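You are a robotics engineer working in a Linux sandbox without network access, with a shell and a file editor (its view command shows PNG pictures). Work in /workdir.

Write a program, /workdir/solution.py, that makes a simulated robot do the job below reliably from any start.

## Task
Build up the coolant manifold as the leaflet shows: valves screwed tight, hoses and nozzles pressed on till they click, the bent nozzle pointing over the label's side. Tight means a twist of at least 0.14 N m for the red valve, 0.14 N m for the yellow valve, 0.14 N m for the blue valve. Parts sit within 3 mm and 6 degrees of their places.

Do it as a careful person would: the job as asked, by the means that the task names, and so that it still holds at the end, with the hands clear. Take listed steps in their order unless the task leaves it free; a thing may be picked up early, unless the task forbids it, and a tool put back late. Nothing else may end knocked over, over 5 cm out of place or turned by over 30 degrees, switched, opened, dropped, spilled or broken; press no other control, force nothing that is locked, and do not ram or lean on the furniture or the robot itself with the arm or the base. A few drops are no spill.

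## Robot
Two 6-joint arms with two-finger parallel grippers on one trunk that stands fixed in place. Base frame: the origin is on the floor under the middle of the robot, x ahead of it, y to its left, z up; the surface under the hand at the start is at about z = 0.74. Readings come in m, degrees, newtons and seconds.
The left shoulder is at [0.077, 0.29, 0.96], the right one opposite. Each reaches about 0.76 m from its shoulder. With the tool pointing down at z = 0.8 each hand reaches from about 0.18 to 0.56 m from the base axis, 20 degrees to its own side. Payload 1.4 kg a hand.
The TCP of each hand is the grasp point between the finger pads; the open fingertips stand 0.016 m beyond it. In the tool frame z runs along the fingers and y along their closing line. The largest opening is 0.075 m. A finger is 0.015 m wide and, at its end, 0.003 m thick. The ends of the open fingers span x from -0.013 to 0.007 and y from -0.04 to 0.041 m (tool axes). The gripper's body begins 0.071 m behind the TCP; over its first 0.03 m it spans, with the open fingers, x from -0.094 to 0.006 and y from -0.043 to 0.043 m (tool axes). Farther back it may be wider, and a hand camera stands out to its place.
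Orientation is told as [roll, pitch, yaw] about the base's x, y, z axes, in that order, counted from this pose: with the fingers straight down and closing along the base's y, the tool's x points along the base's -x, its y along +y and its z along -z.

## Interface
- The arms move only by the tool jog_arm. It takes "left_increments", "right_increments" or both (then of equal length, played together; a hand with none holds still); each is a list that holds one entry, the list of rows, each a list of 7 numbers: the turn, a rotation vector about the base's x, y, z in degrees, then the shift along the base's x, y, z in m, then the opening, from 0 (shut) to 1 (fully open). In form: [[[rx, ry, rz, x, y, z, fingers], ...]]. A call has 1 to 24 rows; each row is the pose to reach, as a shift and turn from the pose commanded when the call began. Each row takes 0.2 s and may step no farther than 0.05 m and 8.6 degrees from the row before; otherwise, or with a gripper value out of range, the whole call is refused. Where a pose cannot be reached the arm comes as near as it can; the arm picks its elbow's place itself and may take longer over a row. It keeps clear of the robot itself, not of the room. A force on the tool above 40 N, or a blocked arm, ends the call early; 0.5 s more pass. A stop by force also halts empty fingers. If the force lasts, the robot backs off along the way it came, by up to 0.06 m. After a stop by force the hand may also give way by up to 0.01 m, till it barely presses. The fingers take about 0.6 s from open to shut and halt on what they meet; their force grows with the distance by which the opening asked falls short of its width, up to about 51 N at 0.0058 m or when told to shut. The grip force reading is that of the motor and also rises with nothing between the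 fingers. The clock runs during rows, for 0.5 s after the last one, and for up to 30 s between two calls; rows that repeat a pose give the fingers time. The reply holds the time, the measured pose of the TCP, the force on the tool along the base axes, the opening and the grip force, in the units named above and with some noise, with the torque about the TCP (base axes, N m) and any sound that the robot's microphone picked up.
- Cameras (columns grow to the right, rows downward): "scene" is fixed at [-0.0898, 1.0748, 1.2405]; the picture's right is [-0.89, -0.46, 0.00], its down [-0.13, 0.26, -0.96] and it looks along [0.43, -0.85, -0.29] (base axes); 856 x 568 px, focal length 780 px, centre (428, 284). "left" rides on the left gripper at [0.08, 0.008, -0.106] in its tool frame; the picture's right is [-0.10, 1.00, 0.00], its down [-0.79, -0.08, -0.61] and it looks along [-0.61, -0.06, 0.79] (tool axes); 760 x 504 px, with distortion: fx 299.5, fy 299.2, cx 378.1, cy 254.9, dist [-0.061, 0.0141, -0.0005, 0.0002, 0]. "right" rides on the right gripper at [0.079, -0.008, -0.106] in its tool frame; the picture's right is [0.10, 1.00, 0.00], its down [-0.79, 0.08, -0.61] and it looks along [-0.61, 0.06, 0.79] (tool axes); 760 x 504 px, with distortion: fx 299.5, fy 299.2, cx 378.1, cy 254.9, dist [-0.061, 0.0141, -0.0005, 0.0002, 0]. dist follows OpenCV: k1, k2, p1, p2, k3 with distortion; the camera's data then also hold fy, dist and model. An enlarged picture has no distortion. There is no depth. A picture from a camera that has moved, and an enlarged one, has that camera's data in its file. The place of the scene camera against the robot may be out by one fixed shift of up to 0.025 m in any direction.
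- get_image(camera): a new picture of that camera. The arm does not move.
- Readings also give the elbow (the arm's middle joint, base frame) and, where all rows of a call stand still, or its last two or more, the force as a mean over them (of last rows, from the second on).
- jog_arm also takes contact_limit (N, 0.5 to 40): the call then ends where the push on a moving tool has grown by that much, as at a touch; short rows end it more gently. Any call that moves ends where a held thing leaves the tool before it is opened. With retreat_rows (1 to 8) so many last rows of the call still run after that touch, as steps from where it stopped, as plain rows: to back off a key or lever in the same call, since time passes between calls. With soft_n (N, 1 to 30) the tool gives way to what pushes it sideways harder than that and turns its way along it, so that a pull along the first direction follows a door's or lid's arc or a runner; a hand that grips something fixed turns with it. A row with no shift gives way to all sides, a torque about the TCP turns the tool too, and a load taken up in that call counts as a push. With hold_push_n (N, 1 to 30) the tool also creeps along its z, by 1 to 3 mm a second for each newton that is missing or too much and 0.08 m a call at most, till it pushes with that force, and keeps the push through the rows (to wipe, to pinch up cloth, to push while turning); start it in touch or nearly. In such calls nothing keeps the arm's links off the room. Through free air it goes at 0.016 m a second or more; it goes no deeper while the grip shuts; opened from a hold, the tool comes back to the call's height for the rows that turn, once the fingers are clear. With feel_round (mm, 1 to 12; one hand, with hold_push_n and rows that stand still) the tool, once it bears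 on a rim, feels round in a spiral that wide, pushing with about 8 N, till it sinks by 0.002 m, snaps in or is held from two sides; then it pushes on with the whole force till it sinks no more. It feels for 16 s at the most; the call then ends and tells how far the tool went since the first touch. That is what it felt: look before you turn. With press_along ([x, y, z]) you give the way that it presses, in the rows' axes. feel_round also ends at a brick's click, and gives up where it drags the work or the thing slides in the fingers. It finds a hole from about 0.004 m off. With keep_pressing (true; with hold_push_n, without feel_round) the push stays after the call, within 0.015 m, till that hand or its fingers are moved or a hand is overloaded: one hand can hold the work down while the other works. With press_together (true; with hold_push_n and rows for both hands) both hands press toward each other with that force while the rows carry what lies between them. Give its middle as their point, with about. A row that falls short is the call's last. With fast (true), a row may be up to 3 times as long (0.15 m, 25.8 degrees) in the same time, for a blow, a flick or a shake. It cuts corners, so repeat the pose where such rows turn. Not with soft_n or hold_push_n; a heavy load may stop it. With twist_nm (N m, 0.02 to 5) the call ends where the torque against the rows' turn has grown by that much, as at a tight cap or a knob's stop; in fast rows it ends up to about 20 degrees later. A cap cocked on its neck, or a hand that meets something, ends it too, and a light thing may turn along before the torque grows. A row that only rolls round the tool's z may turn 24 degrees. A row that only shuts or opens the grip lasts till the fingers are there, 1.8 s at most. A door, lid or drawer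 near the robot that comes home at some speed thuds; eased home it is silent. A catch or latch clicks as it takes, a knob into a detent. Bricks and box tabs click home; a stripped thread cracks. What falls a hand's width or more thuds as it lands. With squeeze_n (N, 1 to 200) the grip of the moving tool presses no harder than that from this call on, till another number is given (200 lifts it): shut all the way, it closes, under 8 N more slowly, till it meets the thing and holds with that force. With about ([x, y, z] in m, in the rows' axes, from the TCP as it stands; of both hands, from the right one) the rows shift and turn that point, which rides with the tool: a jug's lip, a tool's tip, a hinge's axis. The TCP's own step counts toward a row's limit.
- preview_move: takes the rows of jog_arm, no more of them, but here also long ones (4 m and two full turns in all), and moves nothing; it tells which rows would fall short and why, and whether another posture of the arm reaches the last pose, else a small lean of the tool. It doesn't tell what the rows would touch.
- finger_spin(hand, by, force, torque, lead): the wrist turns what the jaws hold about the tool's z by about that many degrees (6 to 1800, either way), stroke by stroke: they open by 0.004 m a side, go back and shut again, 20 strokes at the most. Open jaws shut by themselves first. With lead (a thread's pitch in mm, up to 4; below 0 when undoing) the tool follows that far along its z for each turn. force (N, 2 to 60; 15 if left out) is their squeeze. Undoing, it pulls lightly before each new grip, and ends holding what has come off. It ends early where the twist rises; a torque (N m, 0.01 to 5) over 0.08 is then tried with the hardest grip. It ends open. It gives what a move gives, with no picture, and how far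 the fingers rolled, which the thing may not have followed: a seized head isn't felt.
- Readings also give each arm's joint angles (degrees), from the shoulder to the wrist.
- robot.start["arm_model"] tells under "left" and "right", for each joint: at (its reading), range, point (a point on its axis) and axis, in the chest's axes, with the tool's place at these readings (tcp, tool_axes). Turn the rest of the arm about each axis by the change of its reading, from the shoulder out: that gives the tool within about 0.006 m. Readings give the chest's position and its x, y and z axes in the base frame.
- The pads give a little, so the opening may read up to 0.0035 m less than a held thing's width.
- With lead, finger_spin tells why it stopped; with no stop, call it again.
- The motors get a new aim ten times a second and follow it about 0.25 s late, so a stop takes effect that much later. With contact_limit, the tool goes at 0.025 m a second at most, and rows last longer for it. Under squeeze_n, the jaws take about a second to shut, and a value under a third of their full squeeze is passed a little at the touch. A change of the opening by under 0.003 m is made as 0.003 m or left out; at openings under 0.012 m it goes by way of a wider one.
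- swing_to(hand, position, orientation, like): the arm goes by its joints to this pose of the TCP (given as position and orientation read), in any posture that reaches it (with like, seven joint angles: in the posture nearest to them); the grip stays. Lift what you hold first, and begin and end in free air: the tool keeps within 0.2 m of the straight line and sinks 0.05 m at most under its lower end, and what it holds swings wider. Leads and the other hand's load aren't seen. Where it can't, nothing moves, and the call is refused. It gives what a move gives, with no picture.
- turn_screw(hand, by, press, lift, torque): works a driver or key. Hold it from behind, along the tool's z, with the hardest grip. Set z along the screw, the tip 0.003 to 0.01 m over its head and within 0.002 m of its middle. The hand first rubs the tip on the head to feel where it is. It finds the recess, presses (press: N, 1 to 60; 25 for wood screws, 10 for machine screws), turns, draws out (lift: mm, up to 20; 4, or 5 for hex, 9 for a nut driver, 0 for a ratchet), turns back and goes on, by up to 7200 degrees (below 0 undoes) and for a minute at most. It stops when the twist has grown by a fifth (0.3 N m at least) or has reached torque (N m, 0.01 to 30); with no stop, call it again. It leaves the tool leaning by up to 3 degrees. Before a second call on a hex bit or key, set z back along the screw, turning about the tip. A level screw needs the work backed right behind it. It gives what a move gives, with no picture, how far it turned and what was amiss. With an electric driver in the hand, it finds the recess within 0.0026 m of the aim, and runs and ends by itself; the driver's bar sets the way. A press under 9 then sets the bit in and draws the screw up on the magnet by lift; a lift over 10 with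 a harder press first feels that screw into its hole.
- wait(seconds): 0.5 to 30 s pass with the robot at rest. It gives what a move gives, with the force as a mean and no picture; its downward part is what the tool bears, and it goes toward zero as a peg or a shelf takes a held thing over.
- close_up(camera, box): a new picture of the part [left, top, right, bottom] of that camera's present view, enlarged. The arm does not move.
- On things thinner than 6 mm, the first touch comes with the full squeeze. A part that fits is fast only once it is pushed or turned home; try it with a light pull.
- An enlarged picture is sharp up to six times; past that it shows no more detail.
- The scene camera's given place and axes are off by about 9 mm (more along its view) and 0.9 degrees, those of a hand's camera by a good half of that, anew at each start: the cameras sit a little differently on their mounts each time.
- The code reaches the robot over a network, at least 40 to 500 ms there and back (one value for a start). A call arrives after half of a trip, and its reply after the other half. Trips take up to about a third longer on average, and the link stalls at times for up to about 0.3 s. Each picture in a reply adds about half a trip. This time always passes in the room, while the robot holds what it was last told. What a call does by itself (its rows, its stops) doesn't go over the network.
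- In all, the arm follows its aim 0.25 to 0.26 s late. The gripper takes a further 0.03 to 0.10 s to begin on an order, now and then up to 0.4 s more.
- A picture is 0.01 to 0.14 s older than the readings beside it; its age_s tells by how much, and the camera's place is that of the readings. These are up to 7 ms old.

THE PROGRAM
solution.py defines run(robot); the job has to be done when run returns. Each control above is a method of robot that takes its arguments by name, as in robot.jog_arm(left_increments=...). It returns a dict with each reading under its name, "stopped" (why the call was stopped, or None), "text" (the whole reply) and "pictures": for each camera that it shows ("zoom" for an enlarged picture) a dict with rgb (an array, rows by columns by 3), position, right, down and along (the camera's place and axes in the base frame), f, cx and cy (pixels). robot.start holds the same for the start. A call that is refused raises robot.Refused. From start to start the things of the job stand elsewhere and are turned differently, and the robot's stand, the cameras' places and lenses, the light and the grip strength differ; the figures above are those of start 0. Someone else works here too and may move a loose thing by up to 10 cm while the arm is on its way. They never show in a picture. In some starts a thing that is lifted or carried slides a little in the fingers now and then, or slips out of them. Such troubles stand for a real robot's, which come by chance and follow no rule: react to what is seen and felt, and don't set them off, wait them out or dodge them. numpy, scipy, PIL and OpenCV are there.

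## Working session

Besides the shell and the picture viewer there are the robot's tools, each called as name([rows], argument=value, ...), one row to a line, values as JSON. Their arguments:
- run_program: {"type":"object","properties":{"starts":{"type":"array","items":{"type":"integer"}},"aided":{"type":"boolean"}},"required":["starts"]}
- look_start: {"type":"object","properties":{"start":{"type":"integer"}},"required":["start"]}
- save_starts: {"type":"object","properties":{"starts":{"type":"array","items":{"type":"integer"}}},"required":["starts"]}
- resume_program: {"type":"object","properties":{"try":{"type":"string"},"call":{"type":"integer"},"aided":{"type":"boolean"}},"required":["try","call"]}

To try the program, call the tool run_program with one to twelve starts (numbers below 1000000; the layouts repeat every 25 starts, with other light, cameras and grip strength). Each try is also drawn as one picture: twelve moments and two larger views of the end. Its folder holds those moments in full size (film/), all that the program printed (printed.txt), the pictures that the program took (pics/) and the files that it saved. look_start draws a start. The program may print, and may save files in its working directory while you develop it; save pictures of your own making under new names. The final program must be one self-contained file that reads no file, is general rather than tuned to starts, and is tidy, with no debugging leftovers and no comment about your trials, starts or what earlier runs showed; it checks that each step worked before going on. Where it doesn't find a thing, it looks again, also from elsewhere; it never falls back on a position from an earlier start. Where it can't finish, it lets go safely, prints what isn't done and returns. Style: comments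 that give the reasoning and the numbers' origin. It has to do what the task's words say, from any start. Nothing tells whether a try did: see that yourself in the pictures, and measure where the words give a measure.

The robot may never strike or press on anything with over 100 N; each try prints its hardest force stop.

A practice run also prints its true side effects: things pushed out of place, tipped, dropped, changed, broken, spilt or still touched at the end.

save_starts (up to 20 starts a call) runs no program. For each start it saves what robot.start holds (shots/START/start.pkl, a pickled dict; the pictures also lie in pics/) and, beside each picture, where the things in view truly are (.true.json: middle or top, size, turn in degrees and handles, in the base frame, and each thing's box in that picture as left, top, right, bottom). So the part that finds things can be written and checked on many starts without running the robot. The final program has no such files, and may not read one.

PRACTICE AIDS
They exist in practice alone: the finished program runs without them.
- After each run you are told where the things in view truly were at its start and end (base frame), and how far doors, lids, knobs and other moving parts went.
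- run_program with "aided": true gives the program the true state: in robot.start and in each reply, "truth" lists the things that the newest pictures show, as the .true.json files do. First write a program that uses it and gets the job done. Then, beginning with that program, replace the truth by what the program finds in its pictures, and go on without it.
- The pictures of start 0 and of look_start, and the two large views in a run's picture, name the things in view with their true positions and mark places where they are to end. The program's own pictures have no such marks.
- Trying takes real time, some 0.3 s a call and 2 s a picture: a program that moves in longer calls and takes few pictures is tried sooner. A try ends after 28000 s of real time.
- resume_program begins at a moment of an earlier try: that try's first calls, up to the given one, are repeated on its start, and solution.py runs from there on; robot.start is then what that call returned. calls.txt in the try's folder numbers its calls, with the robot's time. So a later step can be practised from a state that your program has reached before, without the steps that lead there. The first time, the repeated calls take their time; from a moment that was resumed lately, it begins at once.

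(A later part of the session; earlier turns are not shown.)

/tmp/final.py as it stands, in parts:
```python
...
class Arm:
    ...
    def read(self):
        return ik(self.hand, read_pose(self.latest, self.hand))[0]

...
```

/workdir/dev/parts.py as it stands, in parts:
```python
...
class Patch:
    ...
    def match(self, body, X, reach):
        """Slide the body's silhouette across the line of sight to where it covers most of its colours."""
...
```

View /tmp/m.png

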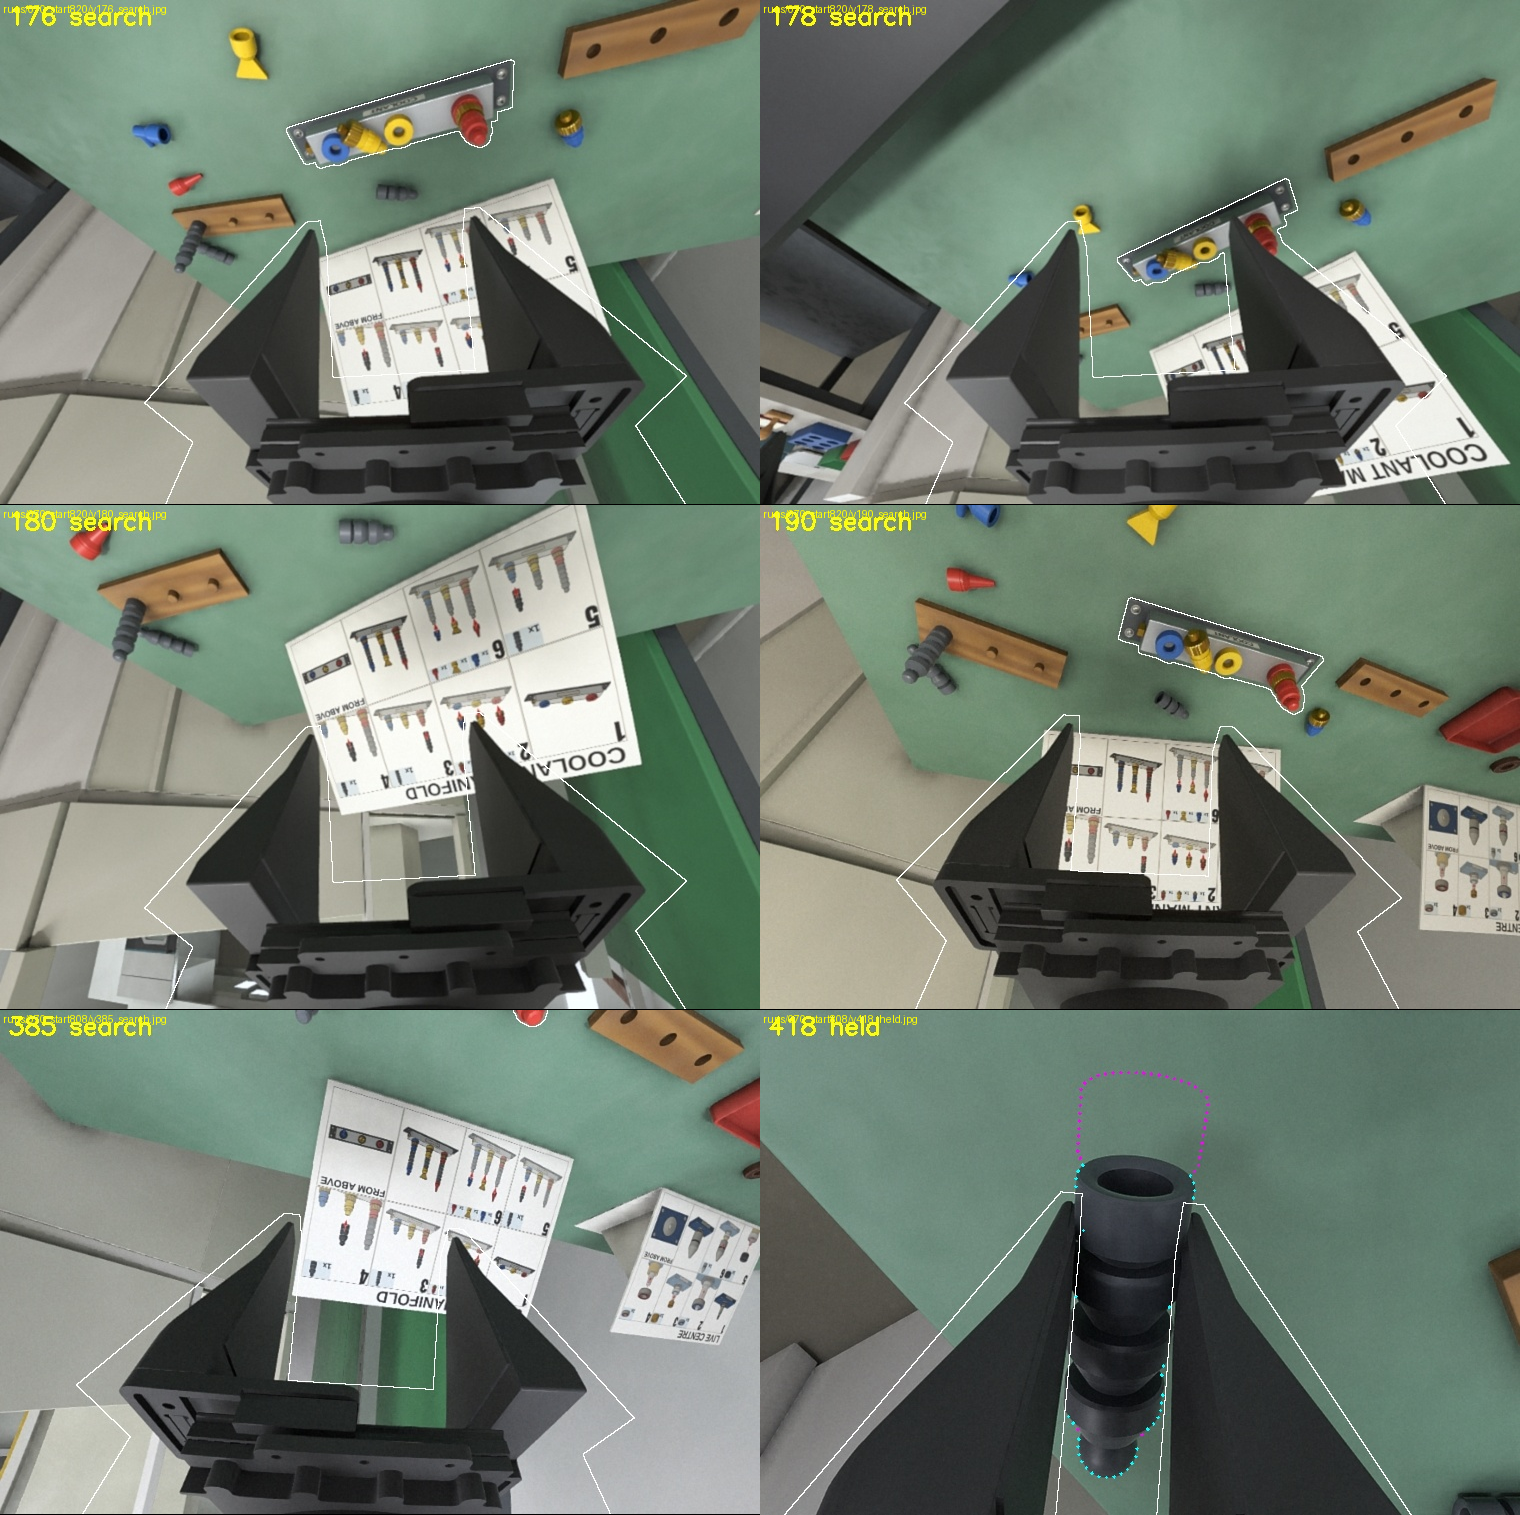

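```bash
cd /workdir; python3 - <<'E'
import glob,re,collections
import numpy as np
H=collections.defaultdict(list); S=collections.defaultdict(list); F=collections.defaultdict(list)
for d in sorted(glob.glob('/workdir/runs/06*_start*')+glob.glob('/workdir/runs/070*')):
    try: L=open(d+'/out.txt').read().split('\n')
    except: continue
    L=[re.sub(r'^\[\d+ \d+s\] ','',l) for l in L]; first=False
    for l in L:
        if l.startswith('pick '): first=True
        m=re.match(r'held \w+ (\w+) ([\d.]+)',l)
        if m and first: H[m[1]].append(float(m[2])); first=False
        m=re.match(r'sight \w+ (\w+) True \[ *([\d.-]+) +([\d.]+) +([\d.]+)',l)
        if m: S[m[1]].append([float(m[k]) for k in (2,3,4)])
        m=re.match(r'found \w+ (\w+) .*\[ *([\d.-]+) +([\d.]+) +([\d.]+) *\]$',l)
        if m and '808' not in d: F[m[1]].append(round(float(m[4])))
for k in H: print('held',k,len(H[k]),sorted(H[k])[:12])
for k in S: a=np.array(S[k]); print('sight',k,len(a),'cover',np.sort(a[:,0])[:8],'edges',np.sort(a[:,1])[:10])
for k in F: print('found',k,sorted(F[k]))
E
grep -n "def shifted" -A8 dev/kin.py; grep -n "def grid\|def turned\|def about_z\|def spread\|def rot(" -A5 dev/kin.py
```

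```text
held valve 126 [0.04, 0.9, 0.94, 0.94, 0.94, 0.95, 0.95, 0.95, 0.95, 0.95, 0.96, 0.96]
held hose 121 [0.47, 0.82, 0.82, 0.83, 0.84, 0.86, 0.87, 0.88, 0.89, 0.89, 0.9, 0.91]
held nozzle 117 [0.1, 0.12, 0.15, 0.2, 0.35, 0.37, 0.62, 0.73, 0.76, 0.8, 0.84, 0.85]
sight nozzle 260 cover [0.59 0.63 0.69 0.69 0.7  0.7  0.7  0.71] edges [0.68 0.7  0.8  0.82 0.83 0.84 0.84 0.85 0.86 0.86]
sight valve 237 cover [0.67 0.67 0.68 0.68 0.69 0.7  0.7  0.71] edges [0.6  0.74 0.74 0.75 0.75 0.75 0.75 0.76 0.76 0.76]
sight hose 208 cover [0.55 0.56 0.56 0.56 0.59 0.6  0.6  0.6 ] edges [0.55 0.68 0.7  0.71 0.73 0.73 0.73 0.73 0.74 0.74]
found nozzle [107, 115, 117, 120, 121, 121, 125, 128, 131, 134, 138, 140, 142, 143, 173, 174, 176, 178, 186, 186, 194, 202, 205, 227, 240, 252, 255, 255, 271, 277, 313, 342, 365, 496, 522]
found hose [132, 188, 208, 231, 243, 286, 288, 300, 328, 360, 368, 368, 382, 389, 398, 417, 461]
found valve [180, 227, 257, 272, 278, 306, 309, 344, 378, 395, 450, 470]
78:def shifted(T, shift):
79-    return pose(T[..., :3, :3], T[..., :3, 3] + shift)
80-
81-
82-def departure(X0, X):
83-    """The step from X0 to X in X0's own axes: a rotation vector in radians, then a shift."""
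84-    D = inv(X0) @ X
85-    return np.concatenate([Rotation.from_matrix(D[..., :3, :3]).as_rotvec(), D[..., :3, 3]], -1)
86-
41:def grid(*ranges):
42-    """All combinations of these values, as one flat array for each range."""
43-    return [axis.ravel().astype(float) for axis in np.meshgrid(*ranges, indexing='ij')]
44-
45-
46:def rot(degrees):
47-    return Rotation.from_rotvec(degrees, degrees=True).as_matrix()
48-
49-
50-def rotvec(R):
51-    return Rotation.from_matrix(R).as_rotvec(degrees=True)
--
54:def turned(axis, degrees):
55-    return rot(np.multiply.outer(degrees, axis))
56-
57-
58-def pose(R=None, p=None):
59-    R = np.eye(3) if R is None else np.asarray(R)
--
66:def about_z(degrees):
67-    return pose(turned(UP, degrees))
68-
69-
70-def turn_of(T):
71-    return np.degrees(np.arctan2(T[1, 0], T[0, 0]))
--
93:def spread(degrees, metres):
94-    """The covariance of a departure that is known to within so many degrees and metres."""
95-    return np.diag(np.r_[np.radians(np.broadcast_to(degrees, 3)), np.broadcast_to(metres, 3)] ** 2)
96-
97-
98-def near(T0, T1, metres=0.02, degrees=14):
```

```bash
cd /workdir/dev; wc -l kin.py vis.py shapes.py core.py calib.py parts.py world.py plan.py job.py hands.py dbg.py y2.py; cat /tmp/ed.py; cat /tmp/t1.py; cat /tmp/t2.py; cat b.sh
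```

```text
   178 kin.py
   239 vis.py
    66 shapes.py
   338 core.py
   133 calib.py
   249 parts.py
   225 world.py
   407 plan.py
   327 job.py
   522 hands.py
    68 dbg.py
    17 y2.py
  2769 total
def sub(f,a,b):
    s=open('/workdir/dev/'+f).read(); assert s.count(a)==1,(f,s.count(a),a); open('/workdir/dev/'+f,'w').write(s.replace(a,b))
def cut(f,a,b,new):
    s=open('/workdir/dev/'+f).read(); i=s.index(a); j=s.index(b,i) if b else len(s); open('/workdir/dev/'+f,'w').write(s[:i]+new+s[j:])
import re, textwrap
W=124
def _find(lines,start):
    hits=[i for i,l in enumerate(lines) if l.lstrip().startswith(start)]
    assert len(hits)==1,(start,len(hits)); return hits[0]
def doc(f,start,text):
    """Set the docstring of the def or class whose line begins so."""
    p='/workdir/dev/'+f; L=open(p).read().split('\n'); i=_find(L,start)
    ind=' '*(len(L[i])-len(L[i].lstrip())+4)
    while not L[i].rstrip().endswith(':'): i+=1
    j=i+1
    if L[j].lstrip().startswith('"""'):
        while not (L[j].rstrip().endswith('"""') and (j>i+1 or L[j].count('"""')==2)): j+=1
        j+=1
    new=textwrap.wrap('"""'+' '.join(text.split())+'"""',W,initial_indent=ind,subsequent_indent=ind,break_on_hyphens=False)
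    if start.startswith('class') and L[j].strip(): new.append('')
    open(p,'w').write('\n'.join(L[:i+1]+new+L[j:]))
def com(f,start,text):
    p='/workdir/dev/'+f; L=open(p).read().split('\n'); i=_find(L,start)
    ind=' '*(len(L[i])-len(L[i].lstrip()))
    new=textwrap.wrap(' '.join(text.split()),W,initial_indent=ind+'# ',subsequent_indent=ind+'# ',break_on_hyphens=False)
    open(p,'w').write('\n'.join(L[:i]+new+L[i:]))
def head(f,title):
    sub(f,'#BEGIN\n','#BEGIN\n\n'+('# ---- '+title+' ').ljust(W,'-')+'\n\n')
exec(open('/workdir/dev/ck.py').read())
import glob,time
def view_of(arms,d):
    a=[a for a in arms if a.hand==d['hand']][0]; v=View.__new__(View)
    Picture.__init__(v,dict(rgb=cv2.imdecode(d['jpg'],1),f=d['f'][0],fy=d['f'][1],cx=d['centre'][0]+.5,cy=d['centre'][1]+.5,dist=d['dist']),a.cast)
    v.arm,v.gap,v.way,v.read=a,d['gap'],d['way'],d['read']; return v
exec(open('/tmp/t1.py').read())
run='068_start812'; kind=NOZZLES[1]
for n,ck in ((574,572),(580,578),(586,584),(604,602)):
    J=load(run,ck); view=view_of(J.arms,pickle.load(open(f'/workdir/runs/{run}/d{n}_sight.pkl','rb')))
    T=J.world.loose[kind]; hidden=view.hidden|J.fixed_mask(view); middle=apply(inv(view.camera)@T,kind.middle)
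    t=time.time(); o=identify(view,view.project(middle),[kind],hidden,True)
    print(n,time.time()-t)
    for s in o: print('  ',s.good,np.round([s.cover,s.edges,s.merit],2),1000*s.middle,'tilt',round(np.degrees(np.arccos(s.pose[2,2]))),'blade',s.pose[:3,1],'axis',s.pose[:3,2])
    s=max(o,key=lambda s:s.merit); STATE['n']=n; show('t',view,[(kind.body,s.X)],hidden)
    J.note_place(kind,s.pose)
    for p in (plan_direct,plan_any):
        c=p(J.world,J.arms,kind); print(p.__name__,c and (c.cost,c.gap,c.arm.hand,np.degrees(np.arcsin(c.tool[2,1]))))
    t=time.time(); c=plan_drag(J.world,J.arms,kind); print('drag',c and (c.cost,c.arm.hand,c.pull,c.arm.ik(c.tool)[0]),time.time()-t)
#!/bin/bash
python3 /workdir/dev/mk.py kin vis shapes core calib parts world plan job hands dbg "$@" && python3 -m py_compile /workdir/solution.py && echo built
```

```bash
cd /workdir/dev; cat shapes.py parts.py
```

```text
from vis import *
#BEGIN

# ---- Shapes --------------------------------------------------------------------------------------------------------------

# All sizes here (mm) are measured in enlarged pictures of the things. The manifold's frame has its origin on the bench
# under the middle port, and y along the row of ports toward the red one. Its label is on the side of -x. A part's frame has
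# its origin at the end that goes on first, and z along its axis.
COLOURS = ('red', 'yellow', 'blue')
PORT_SPACING, RING_RADIUS, BLOCK_TOP, RING_TOP = 75.0, 15.8, 28.0, 39.7
SPOUT_HEIGHT, SPOUT_LENGTH = 29.6, 21.6
PORTS = {colour: np.array([0, k * PORT_SPACING, RING_TOP]) / 1000 for colour, k in zip(COLOURS, (1, 0, -1))}
RINGS = [(lathe([(BLOCK_TOP, RING_RADIUS), (RING_TOP - 1, RING_RADIUS), (RING_TOP, RING_RADIUS - 1)])
          + port * [1, 1, 0], colour) for colour, port in PORTS.items()]
# The rings, the block, its base plate and the inlet.
MANIFOLD = RINGS + [(block([-19.5, 19.5], [-105, 105], [0, BLOCK_TOP]), None),
                    (block([-23.5, 23.5], [-129, 129], [0, 3]), None), (block([-8, 8], [-113, -105], [6, 22]), None)]


def ball(top):
    """The ball of 14 mm on which the next part's socket sits, with its flat top at this height."""
    profile = (12, 5), (9.5, 6.5), (7, 7), (5, 7), (2.5, 6.2), (1, 5.27), (0, 3.9)
    return lathe([(top - below, radius) for below, radius in profile])


def valve(colour):
    """From below: thread, brass nut, coloured body with a collar, and ball."""
    return [(lathe([(0, 4.9), (2.5, 4.9)]), 'brass'), (lathe([(2.5, 5.7), (9, 5.7)]), None),
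            (lathe([(9, 13), (10, 13.9), (22, 13.9), (23, 13)]), 'brass'),
            (lathe([(23, 11), (47, 11), (49, 9)]), colour), (lathe([(31.3, 12.4), (38.5, 12.4)]), colour),
            (ball(61), colour)]


def hose(links):
    """A socket, so many links of 16 mm, and a ball."""
    body = [(lathe([(0, 10.2), (0.7, 11), (12, 11), (16.3, 6.4)]), 'grey')]
    for z in 16 * np.arange(1, links + 1):
        body.append((lathe([(z, 10.4), (z + 1, 11), (z + 7.8, 11), (z + 15.8, 6.7)]), 'grey'))
    return body + [(ball(27.5 + 16 * links), 'grey')]


def nozzle(colour):
    """A socket with a cone (red), a blade along y (yellow) or a spout along -x (blue). So at a turn of 0 in the manifold's
    frame, both of the last point as the leaflet shows."""
    body = [lathe([(0, 10.3), (0.7, 11), (12.1, 11)]), lathe([(12.1, 10.45), (15, 10.45), (20.8, 6.8)])]
    if colour == 'red':
        body += [lathe([(20.8, 6.8), (44.5, 2.85)])]
    elif colour == 'yellow':
        body += [np.vstack([block([-3.1, 3.1], [-5.4, 5.4], [20.8]), block([-3.3, 3.3], [-15.7, 15.7], [39.7, 41.8]),
                            block([-2.7, 2.7], [-15.1, 15.1], [42.4])])]
    else:
        body += [lathe([(20.8, 6.85), (35.6, 6.85), (37.9, 4.4)]),
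                 apply(pose(rot([0, -90, 0]), SPOUT_HEIGHT / 1000 * UP), lathe([(3, 5.55), (SPOUT_LENGTH, 3.4)]))]
    return [(points, colour) for points in body]


def finger(side, gap, grow):
    """One finger in the tool frame: a triangular plate, flat inside, thickening toward its root."""
    inner = gap * 500 - grow
    return np.vstack([block([x0 - grow, 6 + grow], [side * inner, side * (inner + thick + 2 * grow)], [z])
                      for x0, thick, z in ((-6, 3, 16 + grow), (-94, 30, -71))])


def gripper(gap, grow):
    """What the hand hides from its own camera, grown by so many mm; the spans are those that the task gives."""
    return [(finger(side, gap, grow), None) for side in (-1, 1)] + [(block([-94, 8], [-50, 50], [-100, -66]), None)]
from calib import *
#BEGIN

# ---- Finding the parts ---------------------------------------------------------------------------------------------------

class Kind:
    """A part: its shape, and how it lies on a level top (tilt of its axis, height of its middle, turns about its axis),
    which follows from its shape. rests are all its ways of lying or standing; a hose may stand on its 12 mm board. props
    are ways of lying with one end or side up on something about as high as that."""

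    def __init__(self, name, body, colour, length, tilt, height, rolls=(0,)):
        self.name, self.body, self.colour, self.length = name, body, colour, length / 1000
        self.family = name.split()[1]
        self.round = self.family != 'nozzle' or colour == 'red'
        self.points = np.vstack([points for points, _ in body])
        self.middle = np.array([0, 0, self.length / 2])
        self.tilt, self.height, self.rolls = tilt, TABLE + height / 1000, rolls
        self.rests = self.lying([tilt], rolls, self.height)
        if self.family != 'valve':
            self.rests += [pose(rot([0, 0, heading]), [0, 0, TABLE + (0.012 if self.family == 'hose' else 0)])
                           for heading in range(0, 1 if self.round else 360, 20)]
        self.props = self.lying((68, 90, 112), range(0, 1 if self.round else 360, 30), self.height + 0.006)

    def lying(self, tilts, rolls, height):
        return [pose(rot([0, 0, heading]) @ rot([0, tilt, 0]) @ rot([0, 0, roll]), height * UP) @ pose(p=-self.middle)
                for heading in range(0, 360, 12) for tilt in tilts for roll in rolls]


# In the leaflet's order. The first valve, hose and nozzle make one column, and so on.
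VALVES = [Kind(colour + ' valve', valve(colour), colour, 61, 97, 13) for colour in COLOURS]
HOSES = [Kind(name + ' hose', hose(links), 'grey', 27.5 + 16 * links, 90, 11)
         for name, links in (('long', 4), ('short', 2), ('medium', 3))]
NOZZLES = [Kind('jet nozzle', nozzle('red'), 'red', 45, 104, 8), Kind('fan nozzle', nozzle('yellow'), 'yellow', 43, 104, 9),
           Kind('bent nozzle', nozzle('blue'), 'blue', 38, 100, 9.5, (105, -105))]
KINDS = VALVES + HOSES + NOZZLES


def evidence(view, colour):
    """How much each pixel looks like this colour of part; hoses are told from paper and steel by being dark."""
    if colour != 'grey':
        return view.map(colour)
    if 'hose' not in view.maps:
        view.maps['hose'] = view.map('grey') * ramp(view.smooth[..., 1] / view.bench_level, 1.3, 1.05).astype(np.float32)
    return view.maps['hose']


class Patch:
    """The surroundings of one spot, as a camera aimed straight at it would show them, at 1.25 mm a pixel."""

    def __init__(self, view, spot, hidden, half=64):
        self.view = view
        self.axes = Rotation.align_vectors([unit(spot)], [UP])[0].as_matrix()
        self.f, self.half = norm(spot) / 0.00125, half
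        self.uv = view.project(self.ray(np.stack(np.meshgrid(*[np.arange(2 * half + 1)] * 2), -1)))
        self.seen = (view.inside(self.uv) & (sample(hidden, self.uv) == 0)).astype(np.float32)
        self.maps = {}

    def ray(self, uv):
        return np.concatenate([(uv - self.half) / self.f, np.ones_like(uv[..., :1])], -1) @ self.axes.T

    def project(self, P):
        P = P @ self.axes
        return P[..., :2] / P[..., 2:] * self.f + self.half

    def gain(self, colour):
        """+1 where a pixel has the colour, -1 where it has not, 0 where it is hidden."""
        if colour not in self.maps:
            self.maps[colour] = (2 * sample(evidence(self.view, colour), self.uv) - 1) * self.seen
        return self.maps[colour]

    def stencils(self, body, X):
        """The body's silhouette, colour by colour; its pieces are drawn from the farthest to the nearest."""
        masks = {}
        for points, colour in sorted(body, key=lambda piece: -apply(X, piece[0].mean(0))[2]):
            uv = self.project(apply(X, points))
            for other in masks.values():
                draw(other, uv, 0)
            draw(masks.setdefault(colour or 'brass', np.zeros(self.seen.shape, np.uint8)), uv)
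        return masks

    def match(self, body, X, reach):
        """Slide the body's silhouette across the line of sight to where it covers most of its colours."""
        masks = self.stencils(body, X)
        x, y, w, h = cv2.boundingRect(sum(masks.values()))
        if not w:
            return -np.inf, X
        score = sum(cv2.matchTemplate(np.pad(self.gain(colour), reach)[y:y + h + 2 * reach, x:x + w + 2 * reach],
                                      mask[y:y + h, x:x + w].astype(np.float32), cv2.TM_CCORR)
                    for colour, mask in masks.items())
        _, best, _, at = cv2.minMaxLoc(score)
        return best, shifted(X, self.axes[:, :2] @ (np.array(at) - reach) * 0.00125)

    def slide(self, kind, T, reach):
        """The same for a part at T in the base frame, which stays at its height."""
        C = self.view.camera
        score, X = self.match(kind.body, inv(C) @ T, reach)
        middle = apply(X, kind.middle)
        scale = (apply(T, kind.middle)[2] - C[2, 3]) / min(C[2, :3] @ middle, -0.001)
        return score, shifted(X, middle * (np.clip(scale, 0.8, 1.25) - 1))

    def spill(self, kind, X):
        """Pixels of the part's colour from 2 to 6 mm outside its silhouette: many, if it is a piece of a larger thing."""
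        whole = sum(self.stencils(kind.body, X).values())
        return (self.gain(kind.colour)[grown(whole, 5) > grown(whole, 2)] > 0).sum()

    def judge(self, body, X):
        """Pixels explained, their share of the visible silhouette, and the share of the silhouette that is visible."""
        masks = self.stencils(body, X)
        score = sum((self.gain(colour) * mask).sum() for colour, mask in masks.items())
        whole = sum(masks.values())
        seen = (whole * self.seen).sum()
        return score, score / max(seen, 1), seen / max(whole.sum(), 1)


class Sighting:
    """One reading of a part's pose in a picture. A true one has some 0.8 of its outline on edges and of its silhouette
    covered by its colour; a false one seldom has half of both, unless most of it is hidden."""

    def __init__(self, kind, view, X, edges, score, cover, visible):
        self.kind, self.view, self.X = kind, view, X
        self.edges, self.score, self.cover, self.visible = edges, score, cover, visible
        self.merit, self.support = score * (0.25 + edges), 0.0
        self.good = min(cover, edges) > (0.55 if visible > 0.5 else 0.68) and visible > 0.25

    @property
    def pose(self):
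        return self.view.camera @ self.X

    @property
    def middle(self):
        return apply(self.pose, self.kind.middle)

    def compare(self, views):
        """Add up what this reading explains in all these pictures, near ones counting most; it may be 4 mm off in each."""
        T, total, weights = self.pose, 0.0, 1.0
        for view, hidden in views:
            X = inv(view.camera) @ T
            middle = apply(X, self.kind.middle)
            if middle[2] > 0.1 and view.inside(view.project(middle), 5):
                patch = Patch(view, middle, hidden, 48)
                score, X = patch.match(self.kind.body, X, 4)
                weight = min(1, 0.35 / middle[2]) ** 2
                total += weight * max(0, score - 1.5 * patch.spill(self.kind, X))
                weights += weight * patch.judge(self.kind.body, X)[2]
        self.support = total / weights * ramp(self.edges, 0.4, 1.0) * (1 + 0.3 * self.visible)

    def covered_by(self, other):
        """Whether the other part, if it is there, accounts for the pixels that this reading comes from."""
        X = inv(self.view.camera) @ other.pose
        if norm(np.cross(apply(X, other.kind.middle), unit(apply(self.X, self.kind.middle)))) > 0.07:
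            return False
        own = silhouette(self.view, self.kind.body, self.X)
        return (own & grown(silhouette(self.view, other.kind.body, X), 4)).sum() > 0.45 * own.sum()


def refine(kind, view, X, hidden, degrees=8, metres=0.005, first=4.0):
    """Fit the part's outline, starting from X, which is known to these degrees and metres in the base's axes. Edges are
    first sought within so many mm."""
    middle = apply(X, kind.middle)
    axes = np.kron(np.eye(2), (view.camera @ X)[:3, :3])
    prior = axes.T @ spread(degrees, metres) @ axes
    if kind.round:
        prior[2], prior[:, 2], prior[2, 2] = 0, 0, 1e-8
    per_mm = view.f[0] / middle[2] / 1000
    reaches = [max(3, round(mm * per_mm)) for mm in first * np.array([1, 1, 0.6, 0.4, 0.25, 0.1, 0])]
    centred = pose(p=kind.middle)
    X, _, edges = fit(view, hidden, placed(kind.body, inv(centred)), X @ centred, prior, reaches)
    X = X @ inv(centred)
    return Sighting(kind, view, X, edges, *Patch(view, middle, hidden).judge(kind.body, X))


def identify(view, uv, kinds, hidden, propped=False):
    """Those of these kinds of part, at rest or propped up, that best explain what the picture shows round this pixel."""
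    C = view.camera
    patch = Patch(view, apply(inv(C), view.onto(uv, TABLE + 0.011)), hidden)
    sightings = []
    for kind in kinds:
        tries = []
        for rest in kind.props if propped else kind.rests:
            middle = apply(rest, kind.middle)
            tries.append(patch.slide(kind, shifted(rest, view.onto(uv, middle[2]) - middle), 20))
        tries.sort(key=lambda entry: -entry[0])
        # Only the few best poses that differ by 30 degrees or more are worth fitting.
        taken = []
        for score, X in tries:
            same = [X[:3, 2] @ Y[:3, 2] > 0.85 and (kind.round or X[:3, 0] @ Y[:3, 0] > 0.7) for Y in taken]
            if score > max(80, 0.7 * tries[0][0]) and len(taken) < 3 + 4 * propped and not any(same):
                taken.append(X)
        sightings += [refine(kind, view, X, hidden, 8 + 6 * propped) for X in taken]
    best = max([seen.merit for seen in sightings], default=0)
    return [seen for seen in sightings if seen.merit > 0.55 * best and seen.cover > 0.4 and seen.edges > 0.45]


def on_seat(view, hidden, kind, poses):
    """The reading, if there is one, that the part stands at one of these poses."""
    X = [inv(view.camera) @ T for T in poses]
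    if not X or not view.inside(view.project(apply(X[0], kind.middle)), 10):
        return []
    patch = Patch(view, apply(X[0], kind.middle), hidden)
    X = max((patch.match(kind.body, start, 4) for start in X), key=lambda tried: tried[0])[1]
    seen = refine(kind, view, X, hidden, degrees=[4, 4, 10], metres=0.003)
    return [seen] if seen.cover > 0.4 and seen.edges > 0.45 else []


def spots(view, colour, hidden):
    """Pixels in the middle of part-sized patches (150 to 6000 square mm) of this colour that border on the bench."""
    C = view.camera
    per_mm = view.f[0] / norm(view.onto(view.size / 2, TABLE) - C[:3, 3]) / 1000
    mask = ((evidence(view, colour) > 0.5) & (hidden == 0)).astype(np.uint8)
    mask = cv2.morphologyEx(mask, cv2.MORPH_OPEN, np.ones((max(3, round(3 * per_mm)),) * 2, np.uint8))
    _, labels, stats, centres = cv2.connectedComponentsWithStats(mask)
    found = []
    for k in np.nonzero(stats[1:, 4] > 40)[0] + 1:
        P = view.onto(centres[k], TABLE + 0.011)
        scale = view.f[0] / apply(inv(C), P)[2] / 1000
        if 150 < stats[k, 4] / scale ** 2 < 6000 and norm(P - C[:3, 3]) < 0.6:
            own = (labels == k).astype(np.uint8)
            rim = (grown(own, 5 * scale) > grown(own, 2 * scale)) & (hidden == 0)
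            if rim.any() and view.map('bench')[rim].mean() > 0.3:
                found.append(centres[k])
    return found


def find_parts(views, kinds, seats=None):
    """The poses of these kinds of part in (view, hidden pixels) pairs. One picture can't tell a standing hose from
    one that lies pointing away, so every reading of every picture is held against all the other pictures."""
    found = {}
    for colour in sorted({kind.colour for kind in kinds}):
        alike = [kind for kind in kinds if kind.colour == colour]
        sightings = [seen for view, hidden in views for uv in spots(view, colour, hidden)
                     for seen in identify(view, uv, alike, hidden)]
        for (view, hidden), kind in itertools.product(views, alike):
            sightings += on_seat(view, hidden, kind, (seats or {}).get(kind, []))
        for seen in sightings:
            seen.compare(views)
        sightings.sort(key=lambda seen: -seen.support)
        # Each kind takes its best reading that no other has taken; of all orders of choosing, the best in sum wins.
        best = 0, {}
        for order in itertools.permutations(alike):
            chosen = {}
            for kind in order:
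                for seen in sightings:
                    if seen.kind is kind and seen.support > 0 and not any(
                            seen.covered_by(other) or other.covered_by(seen) for other in chosen.values()):
                        chosen[kind] = seen
                        break
            best = max(best, (sum(seen.support for seen in chosen.values()), chosen), key=lambda entry: entry[0])
        found.update(best[1])
    return found
```

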